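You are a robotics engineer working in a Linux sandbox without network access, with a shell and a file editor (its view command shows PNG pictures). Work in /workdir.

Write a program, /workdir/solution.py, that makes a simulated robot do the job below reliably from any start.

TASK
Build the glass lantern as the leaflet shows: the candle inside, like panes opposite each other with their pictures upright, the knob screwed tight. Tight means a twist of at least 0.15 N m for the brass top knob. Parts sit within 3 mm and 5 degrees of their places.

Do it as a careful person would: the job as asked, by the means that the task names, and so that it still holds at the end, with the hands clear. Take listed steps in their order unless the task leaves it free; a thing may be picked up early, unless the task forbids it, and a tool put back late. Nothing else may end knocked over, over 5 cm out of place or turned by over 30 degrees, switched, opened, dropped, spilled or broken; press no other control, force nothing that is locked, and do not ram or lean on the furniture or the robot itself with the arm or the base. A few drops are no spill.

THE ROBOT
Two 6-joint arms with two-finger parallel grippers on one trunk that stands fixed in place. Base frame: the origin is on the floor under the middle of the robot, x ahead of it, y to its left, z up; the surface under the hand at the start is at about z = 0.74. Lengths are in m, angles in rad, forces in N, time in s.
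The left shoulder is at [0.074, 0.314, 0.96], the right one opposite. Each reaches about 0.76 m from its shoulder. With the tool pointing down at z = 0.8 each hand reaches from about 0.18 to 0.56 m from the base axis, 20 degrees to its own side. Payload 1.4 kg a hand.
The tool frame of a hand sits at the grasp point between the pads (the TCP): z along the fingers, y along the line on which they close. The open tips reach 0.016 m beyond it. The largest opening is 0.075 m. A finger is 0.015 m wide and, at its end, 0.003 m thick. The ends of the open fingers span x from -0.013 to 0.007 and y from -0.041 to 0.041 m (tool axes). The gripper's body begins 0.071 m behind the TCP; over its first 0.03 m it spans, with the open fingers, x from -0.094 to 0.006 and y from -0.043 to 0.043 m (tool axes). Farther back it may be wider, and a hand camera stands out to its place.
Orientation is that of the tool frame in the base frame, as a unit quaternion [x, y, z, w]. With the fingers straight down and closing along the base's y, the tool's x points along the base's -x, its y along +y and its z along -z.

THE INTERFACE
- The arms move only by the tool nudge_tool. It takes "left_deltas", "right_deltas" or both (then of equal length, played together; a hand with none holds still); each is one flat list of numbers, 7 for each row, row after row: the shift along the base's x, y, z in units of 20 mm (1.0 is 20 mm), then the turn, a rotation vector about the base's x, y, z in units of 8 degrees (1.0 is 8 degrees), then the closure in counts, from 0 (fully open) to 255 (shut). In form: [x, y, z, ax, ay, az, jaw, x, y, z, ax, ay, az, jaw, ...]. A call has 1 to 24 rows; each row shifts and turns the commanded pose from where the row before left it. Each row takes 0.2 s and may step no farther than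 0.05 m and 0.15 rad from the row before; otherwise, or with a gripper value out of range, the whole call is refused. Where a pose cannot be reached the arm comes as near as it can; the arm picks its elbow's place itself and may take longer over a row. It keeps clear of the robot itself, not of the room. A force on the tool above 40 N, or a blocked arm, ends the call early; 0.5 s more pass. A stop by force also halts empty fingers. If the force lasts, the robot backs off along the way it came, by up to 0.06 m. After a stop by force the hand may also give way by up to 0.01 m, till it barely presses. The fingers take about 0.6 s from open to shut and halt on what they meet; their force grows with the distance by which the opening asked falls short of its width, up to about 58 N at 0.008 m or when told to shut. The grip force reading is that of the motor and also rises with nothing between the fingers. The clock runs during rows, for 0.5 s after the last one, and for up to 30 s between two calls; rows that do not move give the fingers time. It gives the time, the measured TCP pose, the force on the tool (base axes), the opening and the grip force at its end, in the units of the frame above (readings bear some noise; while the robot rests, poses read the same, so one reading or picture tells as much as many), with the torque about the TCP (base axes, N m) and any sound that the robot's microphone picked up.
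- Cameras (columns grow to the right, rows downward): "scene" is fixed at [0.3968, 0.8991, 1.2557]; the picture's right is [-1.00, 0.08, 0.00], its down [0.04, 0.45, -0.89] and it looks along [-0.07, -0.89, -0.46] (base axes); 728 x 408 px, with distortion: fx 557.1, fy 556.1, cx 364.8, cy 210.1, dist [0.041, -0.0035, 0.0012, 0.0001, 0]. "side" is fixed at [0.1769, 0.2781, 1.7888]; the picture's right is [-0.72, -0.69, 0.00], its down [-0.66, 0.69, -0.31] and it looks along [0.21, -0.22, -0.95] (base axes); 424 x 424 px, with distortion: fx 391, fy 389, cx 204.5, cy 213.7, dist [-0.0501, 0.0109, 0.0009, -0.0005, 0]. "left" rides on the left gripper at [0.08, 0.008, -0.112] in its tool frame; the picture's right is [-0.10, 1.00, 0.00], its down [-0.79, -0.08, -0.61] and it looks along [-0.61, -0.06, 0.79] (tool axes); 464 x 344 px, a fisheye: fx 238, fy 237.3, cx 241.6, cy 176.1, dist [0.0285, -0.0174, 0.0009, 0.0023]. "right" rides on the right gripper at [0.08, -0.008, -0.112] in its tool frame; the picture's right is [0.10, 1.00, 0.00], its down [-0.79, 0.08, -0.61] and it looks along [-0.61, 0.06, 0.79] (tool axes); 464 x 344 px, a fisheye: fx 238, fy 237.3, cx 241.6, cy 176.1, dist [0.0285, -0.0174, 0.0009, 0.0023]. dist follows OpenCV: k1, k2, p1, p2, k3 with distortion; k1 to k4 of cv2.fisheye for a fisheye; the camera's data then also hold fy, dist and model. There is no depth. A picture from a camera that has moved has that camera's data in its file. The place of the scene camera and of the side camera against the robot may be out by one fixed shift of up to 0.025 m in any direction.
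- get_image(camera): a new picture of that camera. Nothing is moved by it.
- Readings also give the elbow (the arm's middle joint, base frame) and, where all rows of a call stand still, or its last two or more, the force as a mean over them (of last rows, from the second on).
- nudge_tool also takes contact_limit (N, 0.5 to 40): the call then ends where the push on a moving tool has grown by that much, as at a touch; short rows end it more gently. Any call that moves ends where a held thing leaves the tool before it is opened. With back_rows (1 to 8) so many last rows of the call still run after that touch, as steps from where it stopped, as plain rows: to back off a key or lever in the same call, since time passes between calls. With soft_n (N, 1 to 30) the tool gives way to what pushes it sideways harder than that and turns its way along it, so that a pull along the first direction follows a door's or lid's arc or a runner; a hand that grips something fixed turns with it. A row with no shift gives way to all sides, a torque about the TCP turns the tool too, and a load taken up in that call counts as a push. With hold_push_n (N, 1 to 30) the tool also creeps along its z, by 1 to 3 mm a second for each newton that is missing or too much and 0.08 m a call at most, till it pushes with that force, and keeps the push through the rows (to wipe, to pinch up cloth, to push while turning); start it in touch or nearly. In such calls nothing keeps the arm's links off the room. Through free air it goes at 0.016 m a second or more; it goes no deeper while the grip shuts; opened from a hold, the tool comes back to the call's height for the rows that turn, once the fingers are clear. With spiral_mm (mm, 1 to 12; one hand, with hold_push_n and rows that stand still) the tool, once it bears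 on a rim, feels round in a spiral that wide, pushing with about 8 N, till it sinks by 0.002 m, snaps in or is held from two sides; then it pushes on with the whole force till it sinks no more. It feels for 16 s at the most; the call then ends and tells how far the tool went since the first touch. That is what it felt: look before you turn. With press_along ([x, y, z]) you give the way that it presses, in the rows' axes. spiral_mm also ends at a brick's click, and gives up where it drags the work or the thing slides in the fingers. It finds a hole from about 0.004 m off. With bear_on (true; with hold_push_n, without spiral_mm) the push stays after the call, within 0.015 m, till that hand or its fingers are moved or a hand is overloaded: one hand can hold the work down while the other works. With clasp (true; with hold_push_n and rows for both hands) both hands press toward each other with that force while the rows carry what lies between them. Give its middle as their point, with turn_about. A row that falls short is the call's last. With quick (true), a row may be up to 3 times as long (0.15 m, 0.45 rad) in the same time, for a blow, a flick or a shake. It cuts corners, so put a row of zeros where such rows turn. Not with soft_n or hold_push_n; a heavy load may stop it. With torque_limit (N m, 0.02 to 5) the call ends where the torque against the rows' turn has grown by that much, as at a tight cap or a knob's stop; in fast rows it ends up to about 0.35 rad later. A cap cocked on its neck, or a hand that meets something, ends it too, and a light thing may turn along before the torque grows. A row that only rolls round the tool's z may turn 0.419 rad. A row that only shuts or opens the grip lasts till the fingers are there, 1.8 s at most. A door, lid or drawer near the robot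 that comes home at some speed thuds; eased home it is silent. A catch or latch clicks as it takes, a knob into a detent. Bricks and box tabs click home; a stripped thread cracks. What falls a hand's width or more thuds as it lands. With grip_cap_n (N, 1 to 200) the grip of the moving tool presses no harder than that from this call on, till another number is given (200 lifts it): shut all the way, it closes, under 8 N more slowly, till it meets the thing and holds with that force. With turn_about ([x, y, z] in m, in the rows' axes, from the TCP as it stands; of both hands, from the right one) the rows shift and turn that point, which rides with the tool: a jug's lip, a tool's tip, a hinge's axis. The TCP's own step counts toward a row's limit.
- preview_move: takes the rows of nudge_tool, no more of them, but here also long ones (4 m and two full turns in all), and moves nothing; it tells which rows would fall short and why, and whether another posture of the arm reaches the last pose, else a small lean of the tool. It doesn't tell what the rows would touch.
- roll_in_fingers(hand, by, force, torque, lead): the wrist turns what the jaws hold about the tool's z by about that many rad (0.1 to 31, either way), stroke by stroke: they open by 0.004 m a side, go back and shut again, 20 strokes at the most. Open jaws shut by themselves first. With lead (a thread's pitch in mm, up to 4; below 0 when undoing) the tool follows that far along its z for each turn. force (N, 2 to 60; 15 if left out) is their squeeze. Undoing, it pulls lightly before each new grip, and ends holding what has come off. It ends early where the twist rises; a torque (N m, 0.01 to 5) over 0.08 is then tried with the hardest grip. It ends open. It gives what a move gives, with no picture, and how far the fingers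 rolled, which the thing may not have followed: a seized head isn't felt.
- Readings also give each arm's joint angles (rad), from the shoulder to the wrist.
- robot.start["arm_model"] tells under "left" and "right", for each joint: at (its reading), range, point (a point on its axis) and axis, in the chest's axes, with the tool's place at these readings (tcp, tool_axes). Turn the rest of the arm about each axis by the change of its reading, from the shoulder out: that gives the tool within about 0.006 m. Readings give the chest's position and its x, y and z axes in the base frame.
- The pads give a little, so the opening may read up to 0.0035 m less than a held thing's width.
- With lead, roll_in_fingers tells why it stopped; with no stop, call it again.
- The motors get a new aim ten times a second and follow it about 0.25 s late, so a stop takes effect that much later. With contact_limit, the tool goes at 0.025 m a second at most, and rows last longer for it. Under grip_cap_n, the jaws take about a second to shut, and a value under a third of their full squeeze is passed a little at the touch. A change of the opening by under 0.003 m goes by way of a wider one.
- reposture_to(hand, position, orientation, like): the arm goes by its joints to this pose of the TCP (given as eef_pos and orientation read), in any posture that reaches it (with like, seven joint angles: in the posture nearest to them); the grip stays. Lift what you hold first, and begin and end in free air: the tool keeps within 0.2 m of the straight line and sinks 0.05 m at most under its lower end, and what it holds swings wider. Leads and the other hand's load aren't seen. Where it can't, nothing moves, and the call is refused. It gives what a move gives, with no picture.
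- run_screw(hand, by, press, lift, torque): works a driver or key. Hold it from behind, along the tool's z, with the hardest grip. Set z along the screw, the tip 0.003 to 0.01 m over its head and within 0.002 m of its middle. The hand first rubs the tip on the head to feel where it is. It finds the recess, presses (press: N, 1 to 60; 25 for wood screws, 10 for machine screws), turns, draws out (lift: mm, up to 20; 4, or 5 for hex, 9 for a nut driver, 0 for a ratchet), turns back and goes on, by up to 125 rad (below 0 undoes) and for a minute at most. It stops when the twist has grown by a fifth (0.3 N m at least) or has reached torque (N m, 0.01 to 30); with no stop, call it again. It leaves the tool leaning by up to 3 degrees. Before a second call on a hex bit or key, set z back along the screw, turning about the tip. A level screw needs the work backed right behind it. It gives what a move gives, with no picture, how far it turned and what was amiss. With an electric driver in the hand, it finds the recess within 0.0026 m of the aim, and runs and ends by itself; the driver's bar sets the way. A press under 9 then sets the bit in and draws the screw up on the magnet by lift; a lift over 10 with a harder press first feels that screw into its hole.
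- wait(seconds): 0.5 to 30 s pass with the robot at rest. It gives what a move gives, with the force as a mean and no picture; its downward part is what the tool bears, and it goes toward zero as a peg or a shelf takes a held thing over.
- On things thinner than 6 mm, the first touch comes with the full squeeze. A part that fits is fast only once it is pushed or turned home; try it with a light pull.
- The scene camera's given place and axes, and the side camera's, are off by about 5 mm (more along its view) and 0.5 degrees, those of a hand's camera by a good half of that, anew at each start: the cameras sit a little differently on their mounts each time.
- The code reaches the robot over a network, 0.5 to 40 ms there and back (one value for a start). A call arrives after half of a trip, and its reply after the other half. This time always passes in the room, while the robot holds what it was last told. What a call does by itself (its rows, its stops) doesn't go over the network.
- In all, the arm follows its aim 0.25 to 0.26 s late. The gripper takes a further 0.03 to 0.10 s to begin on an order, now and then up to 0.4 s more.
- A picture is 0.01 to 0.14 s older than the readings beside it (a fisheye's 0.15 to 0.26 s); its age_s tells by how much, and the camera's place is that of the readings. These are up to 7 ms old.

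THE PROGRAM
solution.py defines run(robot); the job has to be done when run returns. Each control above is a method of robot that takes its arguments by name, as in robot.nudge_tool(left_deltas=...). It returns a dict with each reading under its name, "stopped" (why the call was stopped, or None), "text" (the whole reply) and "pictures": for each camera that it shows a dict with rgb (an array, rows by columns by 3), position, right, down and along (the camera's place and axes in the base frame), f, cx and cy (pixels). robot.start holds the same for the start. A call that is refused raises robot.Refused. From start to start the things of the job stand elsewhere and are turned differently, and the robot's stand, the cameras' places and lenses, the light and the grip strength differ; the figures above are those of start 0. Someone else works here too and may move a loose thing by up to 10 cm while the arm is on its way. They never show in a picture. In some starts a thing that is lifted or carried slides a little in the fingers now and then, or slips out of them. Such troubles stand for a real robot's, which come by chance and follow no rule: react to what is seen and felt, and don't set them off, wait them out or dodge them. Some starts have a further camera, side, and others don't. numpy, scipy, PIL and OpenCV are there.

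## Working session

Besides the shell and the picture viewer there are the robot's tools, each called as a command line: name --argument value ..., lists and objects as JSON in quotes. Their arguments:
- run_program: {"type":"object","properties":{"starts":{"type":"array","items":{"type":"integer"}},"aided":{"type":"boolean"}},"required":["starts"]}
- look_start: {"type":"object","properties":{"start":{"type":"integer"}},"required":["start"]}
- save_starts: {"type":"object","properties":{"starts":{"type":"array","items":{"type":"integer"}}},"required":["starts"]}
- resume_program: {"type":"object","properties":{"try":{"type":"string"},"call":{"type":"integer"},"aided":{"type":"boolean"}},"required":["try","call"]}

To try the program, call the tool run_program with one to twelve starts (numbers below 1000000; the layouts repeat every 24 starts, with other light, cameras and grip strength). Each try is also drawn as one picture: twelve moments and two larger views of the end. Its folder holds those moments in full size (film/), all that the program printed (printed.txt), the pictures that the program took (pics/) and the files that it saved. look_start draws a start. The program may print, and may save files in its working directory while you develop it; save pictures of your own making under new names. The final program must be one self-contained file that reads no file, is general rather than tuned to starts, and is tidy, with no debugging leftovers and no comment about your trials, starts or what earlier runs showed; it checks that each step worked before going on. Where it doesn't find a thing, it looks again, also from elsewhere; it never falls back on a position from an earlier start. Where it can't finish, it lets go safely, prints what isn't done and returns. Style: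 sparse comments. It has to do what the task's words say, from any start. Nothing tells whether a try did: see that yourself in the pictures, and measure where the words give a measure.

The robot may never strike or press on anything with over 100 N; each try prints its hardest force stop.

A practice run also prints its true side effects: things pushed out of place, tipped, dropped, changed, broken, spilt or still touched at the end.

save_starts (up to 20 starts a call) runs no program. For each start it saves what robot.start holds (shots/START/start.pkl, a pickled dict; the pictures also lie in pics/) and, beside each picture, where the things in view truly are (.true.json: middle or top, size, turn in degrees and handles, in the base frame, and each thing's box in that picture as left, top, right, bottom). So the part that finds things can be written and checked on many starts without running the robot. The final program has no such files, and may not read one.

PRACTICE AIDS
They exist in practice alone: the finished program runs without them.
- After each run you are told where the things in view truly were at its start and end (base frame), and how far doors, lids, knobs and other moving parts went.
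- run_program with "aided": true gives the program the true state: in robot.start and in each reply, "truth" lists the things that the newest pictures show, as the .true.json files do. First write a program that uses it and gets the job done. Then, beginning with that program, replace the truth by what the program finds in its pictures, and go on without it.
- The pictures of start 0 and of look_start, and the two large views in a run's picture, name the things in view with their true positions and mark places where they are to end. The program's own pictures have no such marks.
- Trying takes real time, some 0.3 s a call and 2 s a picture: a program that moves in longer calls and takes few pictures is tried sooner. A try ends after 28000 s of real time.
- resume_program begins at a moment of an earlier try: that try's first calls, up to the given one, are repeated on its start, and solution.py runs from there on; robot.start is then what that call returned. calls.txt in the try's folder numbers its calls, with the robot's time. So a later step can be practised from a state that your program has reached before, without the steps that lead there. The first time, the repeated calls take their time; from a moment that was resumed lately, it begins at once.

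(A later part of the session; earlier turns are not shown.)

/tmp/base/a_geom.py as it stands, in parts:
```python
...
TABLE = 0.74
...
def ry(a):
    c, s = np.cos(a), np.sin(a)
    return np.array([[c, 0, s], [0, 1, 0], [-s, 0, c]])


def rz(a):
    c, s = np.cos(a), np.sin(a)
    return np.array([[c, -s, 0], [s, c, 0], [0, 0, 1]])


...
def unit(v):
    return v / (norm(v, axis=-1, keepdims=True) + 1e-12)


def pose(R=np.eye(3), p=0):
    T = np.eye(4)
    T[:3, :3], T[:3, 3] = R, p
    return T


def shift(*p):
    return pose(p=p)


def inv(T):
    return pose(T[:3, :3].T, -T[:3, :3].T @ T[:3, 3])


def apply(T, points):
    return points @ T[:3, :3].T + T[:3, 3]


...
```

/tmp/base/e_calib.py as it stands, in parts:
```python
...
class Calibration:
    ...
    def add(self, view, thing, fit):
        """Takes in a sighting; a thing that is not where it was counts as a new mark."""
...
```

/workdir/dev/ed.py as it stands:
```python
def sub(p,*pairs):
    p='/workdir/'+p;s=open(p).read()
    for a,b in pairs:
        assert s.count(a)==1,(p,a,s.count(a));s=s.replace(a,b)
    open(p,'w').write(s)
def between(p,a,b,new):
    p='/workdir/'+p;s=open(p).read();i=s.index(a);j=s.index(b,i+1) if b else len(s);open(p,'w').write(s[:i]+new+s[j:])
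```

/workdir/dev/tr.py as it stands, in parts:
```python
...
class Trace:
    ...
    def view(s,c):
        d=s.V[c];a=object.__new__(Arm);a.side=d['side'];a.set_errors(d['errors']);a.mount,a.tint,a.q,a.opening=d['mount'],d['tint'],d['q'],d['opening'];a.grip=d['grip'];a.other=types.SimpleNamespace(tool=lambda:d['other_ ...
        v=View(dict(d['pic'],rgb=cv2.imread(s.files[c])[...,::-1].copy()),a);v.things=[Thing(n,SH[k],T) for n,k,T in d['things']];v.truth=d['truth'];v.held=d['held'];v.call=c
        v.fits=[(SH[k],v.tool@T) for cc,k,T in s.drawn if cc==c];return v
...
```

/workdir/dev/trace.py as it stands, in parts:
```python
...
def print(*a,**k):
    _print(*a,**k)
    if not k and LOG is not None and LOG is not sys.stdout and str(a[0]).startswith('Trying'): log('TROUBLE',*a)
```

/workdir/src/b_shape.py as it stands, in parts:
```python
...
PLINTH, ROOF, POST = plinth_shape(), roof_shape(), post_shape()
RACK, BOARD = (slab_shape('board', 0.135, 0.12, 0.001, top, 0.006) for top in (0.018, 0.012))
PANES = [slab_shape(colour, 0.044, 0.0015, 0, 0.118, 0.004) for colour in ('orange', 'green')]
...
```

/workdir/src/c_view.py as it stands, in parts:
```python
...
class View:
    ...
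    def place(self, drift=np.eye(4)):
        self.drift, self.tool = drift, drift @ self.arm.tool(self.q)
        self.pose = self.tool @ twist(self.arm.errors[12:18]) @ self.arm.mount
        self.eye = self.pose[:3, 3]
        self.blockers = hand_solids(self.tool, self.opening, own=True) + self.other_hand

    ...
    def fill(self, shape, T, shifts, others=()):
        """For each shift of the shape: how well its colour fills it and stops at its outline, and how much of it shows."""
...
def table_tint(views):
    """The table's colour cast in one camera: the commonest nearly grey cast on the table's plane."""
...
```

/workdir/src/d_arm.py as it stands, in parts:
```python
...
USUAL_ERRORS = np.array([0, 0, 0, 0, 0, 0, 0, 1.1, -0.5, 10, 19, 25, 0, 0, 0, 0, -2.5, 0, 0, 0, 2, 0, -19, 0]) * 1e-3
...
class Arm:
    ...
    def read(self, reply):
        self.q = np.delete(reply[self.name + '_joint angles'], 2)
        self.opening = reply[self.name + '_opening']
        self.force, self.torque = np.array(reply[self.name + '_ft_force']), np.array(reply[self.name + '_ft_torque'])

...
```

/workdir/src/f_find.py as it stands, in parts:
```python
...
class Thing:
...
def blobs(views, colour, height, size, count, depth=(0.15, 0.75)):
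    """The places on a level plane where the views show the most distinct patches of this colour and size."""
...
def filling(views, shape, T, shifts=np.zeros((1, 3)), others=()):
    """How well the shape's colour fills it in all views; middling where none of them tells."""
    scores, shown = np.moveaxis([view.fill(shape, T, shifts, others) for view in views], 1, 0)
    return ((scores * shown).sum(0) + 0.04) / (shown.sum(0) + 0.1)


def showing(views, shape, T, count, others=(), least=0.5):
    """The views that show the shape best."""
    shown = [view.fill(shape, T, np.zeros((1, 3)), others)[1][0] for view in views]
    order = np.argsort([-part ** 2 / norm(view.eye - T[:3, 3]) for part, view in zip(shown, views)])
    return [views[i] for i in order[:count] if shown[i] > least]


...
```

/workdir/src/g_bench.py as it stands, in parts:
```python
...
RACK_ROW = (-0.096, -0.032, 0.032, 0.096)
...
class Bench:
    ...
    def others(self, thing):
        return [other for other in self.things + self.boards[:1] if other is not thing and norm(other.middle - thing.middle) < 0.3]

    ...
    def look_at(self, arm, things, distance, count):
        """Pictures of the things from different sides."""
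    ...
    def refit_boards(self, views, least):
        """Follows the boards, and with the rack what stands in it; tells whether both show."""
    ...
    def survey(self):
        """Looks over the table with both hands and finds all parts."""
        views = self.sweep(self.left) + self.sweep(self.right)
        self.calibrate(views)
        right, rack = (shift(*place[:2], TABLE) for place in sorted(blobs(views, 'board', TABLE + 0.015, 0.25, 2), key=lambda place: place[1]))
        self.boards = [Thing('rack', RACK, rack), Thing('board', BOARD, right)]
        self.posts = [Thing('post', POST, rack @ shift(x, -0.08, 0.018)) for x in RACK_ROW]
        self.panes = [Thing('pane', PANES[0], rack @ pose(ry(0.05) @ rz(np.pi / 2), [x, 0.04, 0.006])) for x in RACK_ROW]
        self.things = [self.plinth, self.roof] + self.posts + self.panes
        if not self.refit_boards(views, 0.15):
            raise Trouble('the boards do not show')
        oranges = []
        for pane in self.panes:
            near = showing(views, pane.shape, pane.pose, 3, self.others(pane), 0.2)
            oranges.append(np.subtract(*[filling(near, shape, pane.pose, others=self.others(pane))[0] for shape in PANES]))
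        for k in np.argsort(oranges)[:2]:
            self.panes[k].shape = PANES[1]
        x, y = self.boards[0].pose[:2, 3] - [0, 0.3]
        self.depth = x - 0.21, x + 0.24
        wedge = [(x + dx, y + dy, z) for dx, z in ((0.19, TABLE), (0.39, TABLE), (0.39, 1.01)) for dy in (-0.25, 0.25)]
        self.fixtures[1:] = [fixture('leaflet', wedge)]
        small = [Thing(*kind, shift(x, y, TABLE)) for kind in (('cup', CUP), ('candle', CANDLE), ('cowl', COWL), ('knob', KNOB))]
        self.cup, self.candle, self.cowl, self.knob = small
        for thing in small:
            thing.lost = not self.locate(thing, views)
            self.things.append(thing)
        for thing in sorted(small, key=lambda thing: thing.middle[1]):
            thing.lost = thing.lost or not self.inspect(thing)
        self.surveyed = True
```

```bash
cd /workdir && cat dev/boards.py dev/tr.py dev/lg.sh dev/sm.sh dev/mk.sh; cat src/c_view.py
```

```text
import sys,time,os
sys.argv=['x'];exec(open('/workdir/dev/tr.py').read())
np.set_printoptions(precision=1,suppress=True,linewidth=200)
seen=set();_fb=find_board
def find_board(*a):
    f=_fb(*a);S.append(f and '%.2f m%.2f'%(f.score,f.match));return f
for d in [glob.glob('/workdir/runs/'+r)[0] for r in os.environ['R'].split()]:
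    s=d.split('start')[1]
    if s in seen or not os.path.exists(d+'/trace.pkl'): continue
    try: t=Trace(os.path.basename(d))
    except Exception as e: continue
    if not t.V or min(t.V)>5: continue
    seen.add(s);C=[c for c in sorted(t.V) if np.allclose(t.V[c]['errors'],USUAL_ERRORS)]
    for c in C:
        k=[x for x in sorted(t.V) if x not in C and t.V[x]['side']==t.V[c]['side']][0]
        for a in('errors','mount','tint'): t.V[c][a]=t.V[k][a]
    views=[t.view(c) for c in C];B=object.__new__(Bench);S=[]
    right, rack = (shift(*place[:2], TABLE) for place in sorted(blobs(views, 'board', TABLE + 0.015, 0.25, 2), key=lambda place: place[1]))
    B.boards = [Thing('rack', RACK, rack), Thing('board', BOARD, right)]
    B.posts = [Thing('post', POST, rack @ shift(x, -0.08, 0.018)) for x in RACK_ROW]
    B.panes = [Thing('pane', PANES[0], rack @ pose(ry(0.05) @ rz(np.pi / 2), [x, 0.04, 0.006])) for x in RACK_ROW]
    t0=time.process_time();ok=B.refit_boards(views)
    T={x['name']:np.array(x['centre']) for v in views for x in v.truth}
    if 'pane board' in T: print(s,ok,S,'blob',(rack[:2,3]-T['pane board'][:2])*1e3,(right[:2,3]-T['roof board'][:2])*1e3,'err',(B.boards[0].pose[:2,3]-T['pane board'][:2])*1e3,(B.boards[1].pose[:2,3]-T['roof board'][:2])*1e3,'%.1fs'%(time.process_time()-t0),flush=True)
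# python dev/tr.py RUN out cols zoom box call...   overlays of fits on a run's pictures
import sys,types
exec(open('/workdir/dev/lib.py').read())
SH={'plinth':PLINTH,'roof':ROOF,'post':POST,'rack':RACK,'board':BOARD,'pane0':PANES[0],'pane1':PANES[1],'cup':CUP,'candle':CANDLE,'cowl':COWL,'knob':KNOB}
class Trace:
    def __init__(s,run):
        s.dir=glob.glob(f'/workdir/runs/{run}*')[0];V,s.drawn,s.moves=pickle.load(open(s.dir+'/trace.pkl','rb'));s.V={v['call']:v for v in V}
        F=[f for f in sorted(glob.glob(s.dir+'/pics/*.png'),key=lambda f:int(f.split('/')[-1].split('_')[0])) if not f.split('/')[-1].startswith('000_')];s.files=dict(zip(sorted(s.V),F[-len(V):]))
    def view(s,c):
        d=s.V[c];a=object.__new__(Arm);a.side=d['side'];a.set_errors(d['errors']);a.mount,a.tint,a.q,a.opening=d['mount'],d['tint'],d['q'],d['opening'];a.grip=d['grip'];a.other=types.SimpleNamespace(tool=lambda:d['other_hand'][2][0] if 'other_hand' in d else shift(9,9,9),opening=norm((d['other_hand'][0][0]-d['other_hand'][1][0])[:3,3]) if 'other_hand' in d else 0)
        v=View(dict(d['pic'],rgb=cv2.imread(s.files[c])[...,::-1].copy()),a);v.things=[Thing(n,SH[k],T) for n,k,T in d['things']];v.truth=d['truth'];v.held=d['held'];v.call=c
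        v.fits=[(SH[k],v.tool@T) for cc,k,T in s.drawn if cc==c];return v
if sys.argv[0].endswith('tr.py'):
    t=Trace(sys.argv[1]);z=float(sys.argv[4]);box=int(sys.argv[5]);ims=[];C=[(0,255,0),(255,0,255),(255,255,0),(0,0,255)]
    for c in sys.argv[6:]:
        v=t.view(int(c.rstrip('rc')));ims.append(draw(v,[] if c[-1]=='r' else [(sh,T,C[i%4],[x for x in v.things if norm(x.middle-apply(T,sh.middle))>.012 and x.name!='board']) for i,(sh,T) in enumerate(v.fits)],z,box))
    mont(ims,int(sys.argv[3]),'/workdir/v/'+sys.argv[2]+'.png',1,sys.argv[6:])
#!/bin/bash
# usage: lg.sh RUN [grep -v pattern]
cat /workdir/runs/$1*/log.txt | grep -v -E "route |${2:-NOTHING}" | cut -c1-${W:-190}
#!/bin/bash
# usage: sm.sh first last : summary of runs
for d in /workdir/runs/*; do n=$(basename $d | cut -c1-3); if [ $((10#$n)) -ge $1 ] && [ $((10#$n)) -le ${2:-999} ]; then
echo "== $(basename $d) $(grep STEP $d/log.txt | awk '{printf "%s:%s ",$3,$8}')"; grep -E "TROUBLE|!!|Error|END [^N]" $d/log.txt | grep -v "torque grew" | sed 's/TROUBLE Trying again://; s/nudge_tool //' | cut -c1-${W:-130} | head -${N:-14}; fi; done
#!/bin/bash
# usage: mk.sh until [extra files]
cd /workdir; U=${1:-99}; shift
(cat src/*.py dev/trace.py; echo "UNTIL=$U"; [ $# -gt 0 ] && cat "$@") > solution.py; python -m py_compile solution.py


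# ---------------------------------------------------------------- pictures

# Ranges of hue (degrees), saturation and brightness, as logarithms against the table's colour.
COLOURS = {
    'dark': [((-10, 37), (0.09, 0.5), (-2.6, -0.45)), ((-10, 55), (0.09, 0.7), (-2.6, -1.2))],
    'wood': [((44, 58), (0.33, 0.58), (-1.5, -0.25)), ((42, 58), (0.33, 0.7), (-2.0, -0.9))],
    'board': [((48, 80), (0.19, 0.32), (-0.7, 0.5))],
    'copper': [((29, 50), (0.5, 1.1), (-1.6, 0.4))],
    'brass': [((62, 90), (0.42, 2.0), (-1.8, 0.6))],
    'wax': [((35, 100), (0.035, 0.16), (-0.1, 0.7)), ((48, 100), (0.05, 0.18), (-0.6, 0.7))],
    'orange': [((-20, 47), (0.48, 1.2), (-1.4, 0.1)), ((-50, 45), (0.12, 1.2), (-2.4, -0.9))],
    'green': [((92, 230), (0.12, 1.0), (-1.4, 0.1)), ((75, 260), (0.06, 1.0), (-2.4, -0.8))],
}


def within(value, limits, soft):
    return np.clip(np.minimum(value - limits[0], limits[1] - value) / soft + 1, 0, 1)


def chroma(rgb):
    level = np.log(cv2.GaussianBlur(rgb.astype(np.float32), (0, 0), 0.7) + 12)
    return level[..., :2] - level[..., 1:], level[..., 1]


def hidden(points, eye, things, blockers=()):
    """Which points the things, or further (solids, pose, growth) triples, hide from the eye."""
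    result, rays = np.zeros(len(points), bool), unit(points - eye)
    for solids, T, grow in list(blockers) + [(thing.shape.solids, thing.pose, 5e-4) for thing in things]:
        back = inv(T)
        for solid in solids:
            towards = apply(T, solid.centre) - eye
            near = ~result & (rays @ towards > np.sqrt(max(0, towards @ towards - (solid.radius + 2 * grow) ** 2)) - 1e-9)
            near |= norm(towards) < solid.radius + 2 * grow
            if near.any():
                result[near] |= solid.hides(apply(back, points[near]), apply(back, eye), grow)
    return result


class View:
    """A hand camera's picture, with the camera's pose in the base frame."""

    def __init__(self, picture, arm):
        self.rgb, self.arm, self.q, self.opening = picture['rgb'], arm, arm.q, arm.opening
        self.focal, self.centre = np.array([picture['f'], picture['fy']]), np.array([picture['cx'], picture['cy']])
        self.dist = np.r_[np.array(picture['dist'])[::-1], 1]
        self.masks, self.other_hand = {}, hand_solids(arm.other.tool(), arm.other.opening, own=False)
        self.place(arm.drift)

    def place(self, drift=np.eye(4)):
        self.drift, self.tool = drift, drift @ self.arm.tool(self.q)
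        self.pose = self.tool @ twist(self.arm.errors[12:18]) @ self.arm.mount
        self.eye = self.pose[:3, 3]
        self.blockers = hand_solids(self.tool, self.opening, own=True) + self.other_hand

    def light(self):
        return cv2.GaussianBlur(((self.rgb / 128) ** 2.1 * 128).astype(np.float32), (0, 0), 0.6)

    def tones(self):
        cast, level = chroma(self.rgb)
        white = (self.rgb > [249, 249, 220]).all(2)
        cast = (cast - self.arm.tint) * ~white[..., None]
        saturation = norm(cast, axis=2)
        table = level[(saturation < 0.02) & (level > np.log(120))]
        level = level - (np.percentile(table, 65) if len(table) > 2000 else np.log(200))
        clipped = (self.rgb[..., 0] > 249) & (level < cast[..., 1] - 0.03)
        saturation[clipped] = np.maximum(saturation[clipped], 0.22)
        white &= level > 0.08  # overexposed wax
        cast[white], saturation[white] = (0.04, 0.07), 0.08
        return np.degrees(np.arctan2(cast[..., 1], cast[..., 0]) + 1.5) % 360 - np.degrees(1.5), saturation, level

    def mask(self, colour):
        """How well each pixel fits the colour, from 0 to 1."""
        if colour not in self.masks:
            hue, saturation, level = self.tones
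            fits = [within(hue, a, 5) * within(saturation, b, 0.015 + 0.1 * saturation) * within(level, c, 0.2) for a, b, c in COLOURS[colour]]
            self.masks[colour] = mask = np.max(fits, 0).astype(np.float32)
            if colour in ('brass', 'copper', 'orange', 'green'):  # highlights and pictures belong to them
                outlines = cv2.findContours((mask > 0.5).astype(np.uint8), cv2.RETR_EXTERNAL, cv2.CHAIN_APPROX_SIMPLE)[0]
                cv2.drawContours(mask, outlines, -1, 1.0, cv2.FILLED)
        return self.masks[colour]

    def project(self, points):
        p = (points - self.eye) @ self.pose[:3, :3]
        r = np.hypot(p[..., 0], p[..., 1]) + 1e-12
        angle = np.arctan2(r, p[..., 2])
        bent = angle * np.polyval(self.dist, np.minimum(angle ** 2, 2.0))
        return p[..., :2] * (bent / r)[..., None] * self.focal + self.centre

    def sees(self, points, others=()):
        """Which points lie in the picture and are hidden neither by the hand nor by the other things."""
        size = np.array(self.rgb.shape[1::-1])
        off = self.project(points) - size / 2
        seen = (abs(off) < size / 2 - 4).all(1) & (norm(off, axis=1) < 245)
        seen[seen] = ~hidden(points[seen], self.eye, others, self.blockers)
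        return seen

    @staticmethod
    def sample(image, uv, mode=cv2.INTER_LINEAR):
        uv = uv.astype(np.float32)
        return cv2.remap(image, uv[..., 0], uv[..., 1], mode, borderMode=cv2.BORDER_REPLICATE)

    def edge_near(self, uv, normals, reach, colour, outline):
        """Offset along each (outward) normal to the most likely edge, and how much that edge counts."""
        steps = np.arange(-int(reach) - 4, int(reach) + 4.01, 0.5)
        line = uv[:, None] + steps[None, :, None] * normals[:, None]
        along = normals[:, None, ::-1] * [1, -1]
        profile = sum(self.sample(self.light, line + a * along, cv2.INTER_CUBIC) for a in (-1, 0, 1)) / 3
        slope = norm(profile[:, 4:-2] - profile[:, 2:-4], axis=2)
        before, here, after = slope[:, :-2], slope[:, 1:-1], slope[:, 2:]
        offset = steps[4:-4] + 0.25 * (before - after) / np.minimum(before - 2 * here + after, -1e-6)
        strength = here / np.sqrt(profile[:, 4:-4].mean(2).clip(0) + 25)
        strength = np.minimum(strength, 1.5) * (here > before) * (here >= after) * (strength > 0.25)
        if colour:
            fits = self.sample(self.mask(colour), line)
            inner, outer = np.maximum(fits[:, :-8], fits[:, 2:-6]), fits[:, 8:]
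            strength *= (0.15 + 0.85 * inner) * np.where(outline[:, None], 1 - 0.6 * outer, 0.1 + 0.9 * outer)
        best = np.arange(len(uv)), (strength * np.exp(-0.5 * (offset / reach) ** 2)).argmax(1)
        return np.where(strength[best] > 0, offset[best], 0), np.minimum(strength[best], 1)

    def edge_terms(self, shape, T, reach, others, start):
        """Edge offsets in pixels, their weights and their slopes against a twist of T; the others hide it as at its start."""
        eye = apply(inv(T), self.eye)
        points, directions, out = shape.contour(eye)
        plain = shape is CANDLE or shape in PANES and (reach < 2.5 or abs(unit(eye)[1]) < 0.15)  # their rims have no colour of their own
        colour = None if plain else shape.colour
        seen = self.sees(apply(T, points)) & (out.any(1) | (reach < 4) | (colour is None))
        seen[seen] = ~hidden(apply(start, points[seen]), self.eye, others)
        points, directions, out = points[seen], directions[seen], out[seen]
        if len(points) < 12:
            return np.zeros(0), np.zeros(0), np.zeros((0, 6))
        uv = self.project(apply(T, points))
        slopes = np.stack([self.project(apply(T, points + 1e-5 * axis)) - uv for axis in np.eye(3)], 2) / 1e-5
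        normals = unit(np.einsum('nij,nj->ni', slopes, directions)[:, ::-1] * [1, -1])
        slopes = np.einsum('ni,nij->nj', normals, slopes)
        sign = np.where((slopes * out).sum(1) < 0, -1, 1)[:, None]
        found = self.edge_near(uv, normals * sign, reach, colour, out.any(1))
        return *found, sign * np.c_[slopes, np.cross(points, slopes)]

    def fill(self, shape, T, shifts, others=()):
        """For each shift of the shape: how well its colour fills it and stops at its outline, and how much of it shows."""
        eye = apply(inv(T), self.eye)
        skin, (points, _, out) = shape.surface(eye, T[2, :3]), shape.contour(eye)
        halo = (points + out * 3 * norm(eye) / self.focal[0])[out.any(1)]
        if len(skin) < 8 or not len(halo):
            return np.zeros((2, len(shifts)))
        parts = []
        for points in (skin[::len(skin) // 50 + 1], halo[::len(halo) // 40 + 1]):
            points = apply(T, points) + shifts[:, None]
            seen = self.sees(points.reshape(-1, 3), others).reshape(points.shape[:2])
            fits = self.sample(self.mask(shape.colour), self.project(points))
            parts += [(fits * seen).sum(1) / (seen.sum(1) + 1e-6), seen.mean(1)]
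        return parts[0] - 0.7 * parts[2], np.minimum(parts[1], parts[3])


def table_tint(views):
    """The table's colour cast in one camera: the commonest nearly grey cast on the table's plane."""
    spots, casts = np.array(list(itertools.product(np.arange(0.3, 0.62, 0.01), np.arange(-0.6, 0.6, 0.01), [TABLE]))), []
    for view in views:
        u, v = view.project(spots[view.sees(spots)]).astype(int).T
        casts.append(chroma(view.rgb)[0][v, u][(view.rgb[v, u].max(1) < 250) & (view.rgb[v, u].min(1) > 90)])
    casts = np.vstack(casts)
    tint = max(casts[::len(casts) // 200 + 1], key=lambda cast: (norm(casts - cast, axis=1) < 0.015).sum() * np.exp(-30 * norm(cast - [0, 0.04]) ** 2))
    return np.median(casts[norm(casts - tint, axis=1) < 0.02], 0)


FIXED = (1e-7,) * 6


class Link:
    """An unknown pose, held to its start within the given spread."""

    def __init__(self, start, spread=FIXED, seed=None):
        self.start, self.spread, self.pose = start, np.array(spread), start if seed is None else seed


def adjust(sights, reach):
    """Fits links to edges. A sight is a view, a shape, the links whose product is its pose, and what may hide it.

    Gives each sight's match and count of edge points, and the information gained on the links."""
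    links = list(dict.fromkeys(link for sight in sights for link in sight[2]))
    prior = np.diag(np.concatenate([link.spread for link in links]) ** -2)
    for width in [w for w in (12, 8, 6, 5, 4, 4, 2.5, 2, 1.5, 1, 1) if w <= reach]:
        terms = []
        for k, (view, shape, factors, others) in enumerate(sights):
            T, start = (functools.reduce(np.matmul, poses) for poses in zip(*[(link.pose, link.start) for link in factors]))
            offset, strength, slopes = view.edge_terms(shape, T, width, others, start)
            J, tail = np.zeros((len(offset), len(links), 6)), np.eye(4)
            for link in factors[::-1]:
                J[:, links.index(link)], tail = slopes @ adjoint(inv(tail)), link.pose @ tail
            weight = strength * min(1, 80 / (strength.sum() + 1e-9)) / 0.4 ** 2
            terms.append((offset, strength, weight, J.reshape(len(offset), len(prior)), np.full(len(offset), k)))
        offset, strength, weight, J, owner = map(np.concatenate, zip(*terms))
        away, step = np.concatenate([untwist(inv(link.start) @ link.pose) for link in links]), np.zeros(len(prior))
        for _ in range(3):
            trust = weight / (1 + ((offset - J @ step) / (0.45 * width)) ** 2)
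            info = J.T @ (J * trust[:, None])
            step = np.linalg.solve(info + prior, J.T @ (trust * offset) - prior @ away)
        for link, part in zip(links, step.reshape(-1, 6)):
            link.pose = link.pose @ twist(part)
    hits = np.minimum(2.5 * strength, 1) * np.exp(-0.5 * ((offset - J @ step) / 0.7) ** 2)
    counts = np.bincount(owner, minlength=len(sights))
    return np.bincount(owner, hits, len(sights)) / np.maximum(counts, 1), counts, info


class Fit:
    """One shape's pose fitted to the edges in some views."""

    def __init__(self, views, shape, start, spread, reach=4, others=(), seed=None):
        link = Link(start, spread, seed)
        matches, counts, self.info = adjust([(view, shape, [link], others) for view in views], reach)
        self.pose, self.count, self.match = link.pose, counts.sum(), matches @ counts / max(counts.sum(), 1)
```

```bash
cd /workdir && cat > /tmp/e.py <<'EOF'
exec(open('/workdir/dev/ed.py').read())
sub('src/f_find.py',("np.moveaxis([view.fill(shape, T, shifts, others) for view in views], 1, 0)","np.moveaxis([view.fill(shape, T, shifts, others) for view in views] + [np.zeros((2, len(shifts)))], 1, 0)"))
EOF
python /tmp/e.py
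cat > dev/panes.py <<'EOF'
import sys,time,os
sys.argv=['x'];exec(open('/workdir/dev/tr.py').read())
np.set_printoptions(precision=2,suppress=True,linewidth=200)
seen=set()
for d in [x for r in os.environ['R'].split() for x in sorted(glob.glob('/workdir/runs/'+r))]:
    s=d.split('start')[1]
    if s in seen or not os.path.exists(d+'/trace.pkl'): continue
    try: t=Trace(os.path.basename(d))
    except Exception as e: continue
    if not t.V or min(t.V)>5: continue
    seen.add(s);C=[c for c in sorted(t.V) if np.allclose(t.V[c]['errors'],USUAL_ERRORS)]
    for c in C:
        k=[x for x in sorted(t.V) if x not in C and t.V[x]['side']==t.V[c]['side']]
        for a in('errors','mount','tint'):
            if k: t.V[c][a]=t.V[k[0]][a]
    views=[t.view(c) for c in C];B=object.__new__(Bench);S=[]
    if not k:
        for side in (1,-1):
            own=[v for v in views if v.arm.side==side];tint=table_tint(own)
            for v in own: v.arm.tint=tint
    right, rack = (shift(*place[:2], TABLE) for place in sorted(blobs(views, 'board', TABLE + 0.015, 0.25, 2), key=lambda place: place[1]))
    B.boards = [Thing('rack', RACK, rack), Thing('board', BOARD, right)]
    B.posts = [Thing('post', POST, rack @ shift(x, -0.08, 0.018)) for x in RACK_ROW]
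    B.panes = [Thing('pane', PANES[0], rack @ pose(ry(0.05) @ rz(np.pi / 2), [x, 0.04, 0.006])) for x in RACK_ROW]
    B.things=B.posts+B.panes
    ok=B.refit_boards(views,0.15)
    out=[]
    for pane in B.panes:
        o=B.others(pane)
        near = showing(views, pane.shape, pane.pose, 3, o, 0.2)
        fac=[abs(unit(apply(inv(pane.pose),v.eye)-pane.shape.middle)[1]) for v in near]
        out.append('%d %s %+.2f'%(len(near),np.array(fac),np.subtract(*[filling(near, shape, pane.pose, others=o)[0] for shape in PANES])))
    print(s,bool(k),'x%.2f'%B.boards[0].pose[0,3],' | '.join(out),flush=True)
EOF
OMP_NUM_THREADS=1 R="044*" python dev/panes.py
```

```text
104 True x0.39 0 [] +0.00 | 2 [0.34 0.37] -0.71 | 3 [0.26 0.53 0.47] +0.67 | 3 [0.47 0.4  0.58] -0.73
105 True x0.40 0 [] +0.00 | 2 [0.36 0.31] -0.77 | 3 [0.45 0.52 0.36] +0.70 | 3 [0.46 0.42 0.56] -0.84
107 True x0.45 3 [0.33 0.35 0.32] +0.56 | 3 [0.5  0.5  0.31] -0.72 | 3 [0.44 0.39 0.62] +0.60 | 3 [0.56 0.61 0.55] -0.68
110 True x0.45 2 [0.39 0.35] +0.66 | 3 [0.5  0.34 0.55] -0.83 | 3 [0.48 0.42 0.62] +0.64 | 3 [0.59 0.64 0.7 ] -0.62
111 True x0.39 0 [] +0.00 | 2 [0.38 0.33] -0.73 | 3 [0.54 0.25 0.47] +0.63 | 3 [0.47 0.41 0.58] -0.70
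113 True x0.45 2 [0.37 0.34] +0.60 | 3 [0.49 0.54 0.36] -0.82 | 3 [0.46 0.43 0.61] +0.70 | 3 [0.59 0.63 0.7 ] -0.60
114 True x0.45 2 [0.37 0.3 ] +0.69 | 3 [0.53 0.45 0.28] -1.02 | 3 [0.46 0.57 0.4 ] +0.62 | 3 [0.62 0.56 0.66] -0.66
115 True x0.39 0 [] +0.00 | 3 [0.33 0.38 0.33] -0.61 | 3 [0.49 0.29 0.47] +0.69 | 3 [0.47 0.42 0.39] -0.71
116 True x0.39 0 [] +0.00 | 3 [0.36 0.39 0.34] -0.63 | 3 [0.54 0.3  0.52] +0.50 | 3 [0.47 0.44 0.44] -0.92
117 True x0.45 3 [0.33 0.31 0.36] +0.56 | 3 [0.43 0.49 0.29] -0.81 | 3 [0.42 0.44 0.41] +0.58 | 3 [0.59 0.6  0.3 ] -0.63
96 True x0.45 2 [0.34 0.29] +0.64 | 3 [0.5  0.44 0.31] -0.85 | 3 [0.45 0.41 0.56] +0.56 | 3 [0.62 0.57 0.66] -0.68
99 True x0.45 2 [0.37 0.35] +0.67 | 3 [0.5  0.53 0.37] -0.79 | 3 [0.47 0.41 0.62] +0.61 | 3 [0.57 0.63 0.57] -0.63
```

```bash
cd /workdir && W=210 dev/lg.sh 044_start107 | awk '/STEP 14/{f=1} f' | head -70; cat src/d_arm.py
```

```text
# ---------------------------------------------------------------- arms

# Sections of a finger: z, the far end of its x, and its inner and outer y.
FINGER = [[(0.016, -0.011, 0, 0.003), (-0.0085, -0.025, 0, 0.0065)],
          [(-0.0085, -0.025, 0, 0.0065), (-0.023, -0.035, 0, 0.012), (-0.05, -0.053, 0, 0.023), (-0.066, -0.066, 0, 0.023)],
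          [(0.008, -0.015, 0.002, 0.004), (-0.023, -0.048, 0.002, 0.009)],
          [(-0.023, -0.048, 0.002, 0.009), (-0.046, -0.094, 0.002, 0.016), (-0.066, -0.094, 0.002, 0.023)]]
FINGERS = {side: [Solid([(x, side * y, z) for z, far, *ys in part for x in (far, 0.007) for y in ys]) for part in FINGER] for side in (-1, 1)}
BODY = Solid(corners((-0.094, -0.046, -0.16), (0.01, 0.046, -0.066)))
CAMERA = Solid(corners((0.06, -0.03, -0.145), (0.11, 0.03, -0.1)))
FULL_OPENING = 0.075
FRICTION = np.array([1.6, 5.5, 1.5, 1, 2.6, 2.3]) * 1e-3  # how far each joint stays behind its aim

# What the motors do not read: joint offsets, sag per N m, the camera's twist about the TCP, the whole arm's twist.
USUAL_ERRORS = np.array([0, 0, 0, 0, 0, 0, 0, 1.1, -0.5, 10, 19, 25, 0, 0, 0, 0, -2.5, 0, 0, 0, 2, 0, -19, 0]) * 1e-3
ERROR_SPREAD = np.array([8, 9, 7, 50, 30, 40, 1, 0.4, 0.5, 5, 6, 20, 0.5, 0.6, 0.5, 4, 3.5, 10, 1.2, 1.5, 1, 2.5, 3.5, 1]) * 1e-3


FINGER_RIND = {side: np.vstack([part.rind(step) for part, step in zip(FINGERS[side], (0.005, 0.012, 0.007, 0.01))]) for side in (-1, 1)}
HAND_RIND = np.vstack([BODY.rind(0.016), CAMERA.rind(0.014)])


def hand_solids(tool, opening, own):
    """What a hand hides from its own camera, or from the other one."""
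    fingers = [(FINGERS[side][:2 if own else 4], tool @ shift(0, side * opening / 2, 0), 8e-4 if own else 0.003) for side in (-1, 1)]
    return fingers + [([BODY] if own else [BODY, CAMERA], tool, 0.006)]


def finger_outline(opening):
    shape = Shape(None, 1)
    strokes = [((7.5, 2.5, 11), (7.5, 5.7, -7.5), 8), ((7.5, 10.7, -23), (7.5, 19.8, -45), 8), ((7.5, 22.5, -53), (7.5, 22.3, -64), 4),
               ((-13.1, 0, 8), (-37.9, 0, -30), 14), ((7.5, 0.8, 12.9), (7.5, 2.2, 12.9), 2)]
    for side, (a, b, count) in itertools.product((-1, 1), strokes):
        a, b = ((np.array(p) / 1000 + opening / 2 * Y) * [1, side, 1] for p in (a, b))
        shape.line(a, b, X, step=norm(a - b) / count)
    return shape


class Arm:
    """One arm: its calibration, its motions in true poses, and its camera."""

    drift = np.eye(4)  # brings its view in line with the other arm's while it stands still

    def __init__(self, robot, name):
        self.robot, self.name, self.side = robot, name, 1 if name == 'left' else -1
        self.set_errors(USUAL_ERRORS)
        self.read(robot.start)
        self.aim = self.goal = self.q
        self.sag, self.drag = np.zeros((2, 6))
        self.parked = self.swept = self.engaged = self.bumped = False
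        self.jaw, self.width, self.tint = FULL_OPENING, 0, np.zeros(2)
        self.other = self.held = self.grip = self.plan = self.sighted = None
        self.lens = picture = robot.start['pictures'][name]
        axes = Rotation.from_matrix(np.c_[picture['right'], picture['down'], picture['along']]).as_matrix()
        self.mount = inv(chain(self.side, self.q)[2]) @ pose(axes, picture['position'])

    def read(self, reply):
        self.q = np.delete(reply[self.name + '_joint angles'], 2)
        self.opening = reply[self.name + '_opening']
        self.force, self.torque = np.array(reply[self.name + '_ft_force']), np.array(reply[self.name + '_ft_torque'])

    def set_errors(self, errors):
        self.errors, self.middle = errors, np.array([0.33, 0.3 * self.side, 0.88])
        self.home = joints_for(self.side, pose(DOWN, self.middle)) + errors[:6]
        self.frame = shift(*self.middle) @ twist(errors[18:]) @ shift(*-chain(self.side, self.home)[2][:3, 3])

    def true(self, q):
        return q + self.errors[:6] + self.errors[6:12] * sag_torques(self.side, q)

    def tool(self, q=None):
        return self.frame @ chain(self.side, self.true(self.q if q is None else q))[2]

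    def solve(self, T):
        """The joint readings at which the tool truly has this pose."""
        q = joints_for(self.side, inv(self.frame) @ T) - self.errors[:6]
        return q if leeway(q) < -0.2 else 2 * q + self.errors[:6] - self.true(q)

    def send(self, aims, **options):
        """Runs through joint aims; tells whether all of them were carried out."""
        closure = float(np.clip(255 * (1 - self.jaw / FULL_OPENING), 0, 255))
        rows, reached, self.drift = [], [], np.eye(4)
        for a, b in zip([self.aim] + aims, aims):
            A, B = (chain(self.side, q)[2] for q in (a, b))
            count = int(max(norm((B - A)[:3, 3]) / 0.045, norm(rotvec(B[:3, :3] @ A[:3, :3].T)) / 0.14)) + 1
            rows += [[*(B - A)[:3, 3] / 0.02 / count, *rotvec(B[:3, :3] @ A[:3, :3].T) / rad(8) / count, closure]] * count
            reached += [a + (b - a) * (k + 1) / count for k in range(count)]
        for first in range(0, len(rows), 24):
            reply = self.robot.nudge_tool(**{self.name + '_deltas': np.ravel(rows[first:first + 24]).tolist()}, **options)
            self.aim = reached[first:first + 24][-1]
            self.read(reply)
            if self.held:
                self.held.pose = self.tool() @ self.grip
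            short = reply['stopped'] or 'out of reach' in reply['text']
            if short:
                self.aim = self.goal = self.q
                self.bumped |= 'force' in str(reply['stopped']) and not options
            if short and self.held:
                self.read(self.robot.wait(seconds=1))
            if self.held and (self.opening < 0.4 * self.width or 'left the tool' in reply['text']):
                thing, self.held = self.held, None
                thing.fallen = True
                thing.lose('slipped out of the fingers')
            if short:
                return False
        return True

    def follow(self, path, loaded=False, rest=1, **options):
        """Follows joint readings, making up for sag and friction; in contact (loaded), for the sag last seen in free air."""
        if not loaded:
            change = self.aim - self.q - FRICTION * self.drag - self.sag
            self.sag, self.goal = self.sag + change * (0.65 if norm(change) < 0.035 else 1), self.q
        aims = []
        for q in path:
            self.drag, self.goal = np.clip(self.drag + (q - self.goal) / 0.003, -1, 1), q
            aims.append(np.clip(q + self.sag + FRICTION * self.drag, LOWEST, HIGHEST))
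        return self.send(aims + aims[-1:] * rest, **options)

    def line(self, A, B, step):
        turn = norm(rotvec(A[:3, :3].T @ B[:3, :3]))
        count = int(max(norm((B - A)[:3, 3]) / step, turn / min(0.1, 6 * step))) + 1
        poses = [blend(A, B, (k + 1) / count) for k in range(count)]
        solved = [np.clip(self.solve(T), LOWEST, HIGHEST) for T in poses]
        if max(norm(untwist(inv(T) @ self.tool(q)) * [1, 1, 1, 0.1, 0.1, 0.1]) for T, q in zip(poses, solved)) > 0.007:
            raise Trouble('a straight move is out of reach')
        return solved

    def slide(self, T, step=0.01, loaded=False, **options):
        return self.follow(self.line(self.tool(self.goal if loaded else self.q), T, step), loaded, **options)

    def settle(self, T, within=0.001, tip=np.zeros(3)):
        """Corrects until a point of the tool lies where this pose has it; the height matters less."""
        start, sag = self.q, self.sag
        for _ in range(8):
            off = apply(self.tool(), tip) - apply(T, tip)
            if norm(off[:2]) < within and abs(off[2]) < within + 0.001:
                break
            if not self.slide(T) and self.bumped or norm(self.force) > 11:
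                self.sag, self.bumped = sag, True
                self.follow([start], loaded=True)
                raise Trouble('the %s hand has met something' % self.name)

    def set_jaw(self, opening, **options):
        self.jaw = opening
        self.send([self.aim] * 3, **options)

    def look(self):
        return View(self.robot.get_image(camera=self.name)['pictures'][self.name], self)

    def foresee(self, q):
        """The view that the camera would have at these joint readings, with the jaws open."""
        view = View(self.lens, self)
        view.q, view.opening = q, self.opening if self.held else FULL_OPENING
        view.place()
        return view

    def find_fingers(self, views):
        """Corrects the camera's place on the hand by where the fingers show, with the changing background evened out."""
        blended = View(dict(self.lens, rgb=np.percentile([view.rgb for view in views], 70, axis=0).astype(np.uint8)), self)
        blended.blockers, shape, tool = [], finger_outline(views[0].opening), blended.tool
        fits = [Fit([blended], shape, tool, [0.003] * 3 + [1e-5] * 3, 5, seed=tool @ shift(*seed)) for seed in grid(0.009, 0.003)]
        self.mount = shift(*-(inv(tool) @ max(fits, key=lambda fit: fit.match).pose)[:3, 3]) @ self.mount
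        for view in views:
            view.place()
```

```bash
cd /workdir && cat > /tmp/e.py <<'EOF'
exec(open('/workdir/dev/ed.py').read())
old='''        oranges = []
        for pane in self.panes:
            near = showing(views, pane.shape, pane.pose, 3, self.others(pane), 0.2)
            oranges.append(np.subtract(*[filling(near, shape, pane.pose, others=self.others(pane))[0] for shape in PANES]))
        for k in np.argsort(oranges)[:2]:
            self.panes[k].shape = PANES[1]
'''
sub('src/g_bench.py',(old,''),('''            self.things.append(thing)
        for thing in sorted(small''','''            self.things.append(thing)
        oranges = []
        for pane in self.panes:
            near = showing(views, pane.shape, pane.pose, 3, self.others(pane), 0.2) or self.look_at(self.left, [pane], 0.25, 1)
            oranges.append(np.subtract(*[filling(near, shape, pane.pose, others=self.others(pane))[0] for shape in PANES]))
        for k in np.argsort(oranges)[:2]:
            self.panes[k].shape = PANES[1]
        for thing in sorted(small'''))
EOF
python /tmp/e.py; W=230 dev/lg.sh 044_start107 | grep -n STEP | tail -3;  W=230 dev/lg.sh 044_start107 | awk '/resume at call 566/{f=1} f' | head -50
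```

```text
193:487 STEP 11 done; resume at call 485 clock 817 cpu 8
211:526 STEP 12 done; resume at call 524 clock 883 cpu 8
232:567 STEP 13 done; resume at call 566 clock 943 cpu 3
567 STEP 13 done; resume at call 566 clock 943 cpu 3
567  pick knob right cost 0.87 pitch 10 lean 0
572   resight knob True m0.84 f0.93 n37 err[0.3 0.2 0.0] t0/0 0.1s
574   resight knob True m0.90 f0.93 n38 err[-0.1 -2.5 -0.0] t0/0 0.1s
581   held knob m82 n27 g[-1.0 0.1 26.6][-0.0 10.0 -0.0] op26.7 err[0.4 -1.4 -0.2] t0/1
585   held knob m86 n27 g[-1.0 0.1 26.6][-0.0 10.0 -0.0] op26.7 err[-1.2 1.2 -1.4] t0/0
598   resight knob True m0.50 f0.82 n38 err[1.4 -1.6 -0.2] t0/94 0.1s
598   set down at [274.1 -30.0 740.0]
598  pick knob left cost 0.68 pitch -0 lean 0
603   resight knob True m0.50 f0.77 n43 err[-2.4 1.7 -0.2] t0/94 0.1s
605   resight knob True m0.44 f0.75 n44 err[-2.7 2.4 -0.3] t0/94 0.1s
613   held knob m20 n30 g[-3.4 0.2 27.2][-0.0 0.2 -0.0] op27.4 err[-2.9 4.3 -0.1] t0/93
613  insert knob
616   work 85 71 - - - - 76 off[1.1 0.8 18.2][0.2 0.1 0.5] rel[-5.1 -0.2 1.0] t92 m24 n30 g[-3.4 0.2 27.2][-0.0 0.2 -0.0]
619   work 68 73 - - - - 77 off[-0.4 0.5 10.2][-0.4 -0.4 -0.6] rel[-4.0 -1.1 0.9] t92 m30 n30 g[-3.4 0.2 27.2][-0.0 0.2 -0.0]
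620   work 68 72 - - - - 76 off[-0.4 0.5 10.2][-0.4 -0.4 -0.6] rel[-4.0 -1.1 1.0] t92 m26 n30 g[-3.4 0.2 27.2][-0.0 0.2 -0.0]
621     slide [-0.0 1.4 5.1][1.5 0.1 -0.1] aim z -5.0 F [0.3 0.  4.1]
623     slide [0.1 0.4 11.3][0.7 0.1 -0.1] aim z 7.1 F [-0.5  0.8 -0.9]
624   caught False
625     slide [-0.5 -0.3 14.8][0.6 0.1 0.0] aim z 12.0 F [-1.3  0.5 -2.5]
626   work 68 70 - - - - 81 off[-1.3 -0.2 14.5][0.6 -0.0 0.1] rel[-4.5 -0.5 1.2] t93 m36 n30 g[-2.7 -0.2 27.2][0.0 0.2 0.0]
628   work 68 73 - - - - 78 off[-0.8 -0.5 7.6][-0.4 -0.0 0.1] rel[-4.5 -1.3 0.3] t92 m31 n30 g[-2.7 -0.2 27.2][0.0 0.2 0.0]
629     slide [-0.9 0.7 4.4][0.8 0.4 0.1] aim z -5.0 F [0.2 0.4 4.8]
631     slide [-0.6 0.5 8.6][0.3 0.1 0.2] aim z 6.4 F [-0.1  0.4 -1. ]
632   caught False
633     slide [-0.5 0.1 14.1][0.3 0.1 0.2] aim z 12.0 F [-0.7  0.3 -0.9]
634   work 98 71 - - - - 74 off[0.5 0.3 14.2][0.2 0.0 0.1] rel[-4.1 -1.1 0.9] t93 m30 n30 g[-2.7 -0.2 27.2][0.0 0.2 0.0]
637   work 67 72 - - - - 79 off[-0.3 -0.3 8.3][-0.2 0.1 -0.3] rel[-4.3 -1.5 0.1] t92 m25 n30 g[-2.7 -0.2 27.2][0.0 0.2 0.0]
638     slide [-0.8 0.9 3.5][0.4 0.2 0.0] aim z -5.0 F [ 0.1 -1.7  5.6]
640     slide [-1.2 0.7 7.6][0.2 0.1 0.1] aim z 5.5 F [-1.   1.2 -0.6]
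641   caught False
642     slide [-1.1 -0.2 11.9][-0.1 0.1 0.1] aim z 12.0 F [-0.5  0.  -1.8]
643   work 68 73 - - - - 74 off[-1.5 1.1 12.7][-0.0 0.1 0.3] rel[-4.9 -0.4 0.5] t92 m34 n30 g[-2.7 -0.2 27.2][0.0 0.2 0.0]
646   work 83 73 - - - - 76 off[0.4 0.1 8.9][0.2 0.3 0.2] rel[-6.1 -0.7 0.6] t92 m29 n30 g[-2.7 -0.2 27.2][0.0 0.2 0.0]
647     slide [-0.5 0.6 4.1][1.3 0.4 -0.1] aim z -5.0 F [ 0.8 -0.4  5.2]
649     slide [-0.4 -0.5 7.8][0.6 0.4 -0.1] aim z 6.1 F [-1.3  1.6 -0.6]
650   caught False
651     slide [0.1 -0.2 13.0][0.2 0.2 -0.1] aim z 12.0 F [-1.4  1.4 -0.6]
652   work 81 70 - - - - 80 off[0.9 -0.5 12.7][0.2 0.3 -0.1] rel[-6.7 -0.7 0.5] t92 m29 n30 g[-2.7 -0.2 27.2][0.0 0.2 0.0]
654   work 69 72 - - - - 79 off[-1.1 1.1 8.9][-0.3 -0.2 -0.5] rel[-4.5 -0.5 0.6] t92 m29 n30 g[-2.7 -0.2 27.2][0.0 0.2 0.0]
656   work 68 73 - - - - 80 off[-1.8 -0.1 9.0][0.0 -0.2 -0.1] rel[-4.5 -1.4 0.7] t92 m29 n30 g[-2.7 -0.2 27.2][0.0 0.2 0.0]
657     slide [-2.0 -0.1 4.8][1.2 0.0 0.3] aim z -5.0 F [ 0.8 -0.3  4.5]
659     slide [-1.9 -1.4 8.5][0.3 -0.0 0.2] aim z 6.7 F [-1.6  0.  -0.6]
660   caught False
661     slide [-1.8 -1.0 13.1][0.3 -0.0 0.2] aim z 12.0 F [-0.9  0.6 -1.6]
662   work 68 70 - - - - 75 off[-1.9 -0.7 13.2][0.4 -0.1 0.3] rel[-5.2 -1.1 1.0] t93 m32 n30 g[-2.7 -0.2 27.2][0.0 0.2 0.0]
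664   work 77 72 - - - - 79 off[0.4 -1.2 7.7][-0.2 0.3 0.8] rel[-6.1 -0.8 0.5] t92 m28 n30 g[-2.7 -0.2 27.2][0.0 0.2 0.0]
666   work 79 71 - - - - 77 off[2.1 -0.4 7.4][-0.3 -0.6 -0.2] rel[-4.2 -1.5 1.2] t92 m27 n30 g[-2.7 -0.2 27.2][0.0 0.2 0.0]
667     slide [2.8 0.0 3.6][0.8 0.2 -0.1] aim z -5.0 F [-2.5  1.8  1.5]
669     slide [2.1 0.2 8.5][0.4 0.2 -0.1] aim z 5.6 F [-0.7  0.9 -0.7]
```

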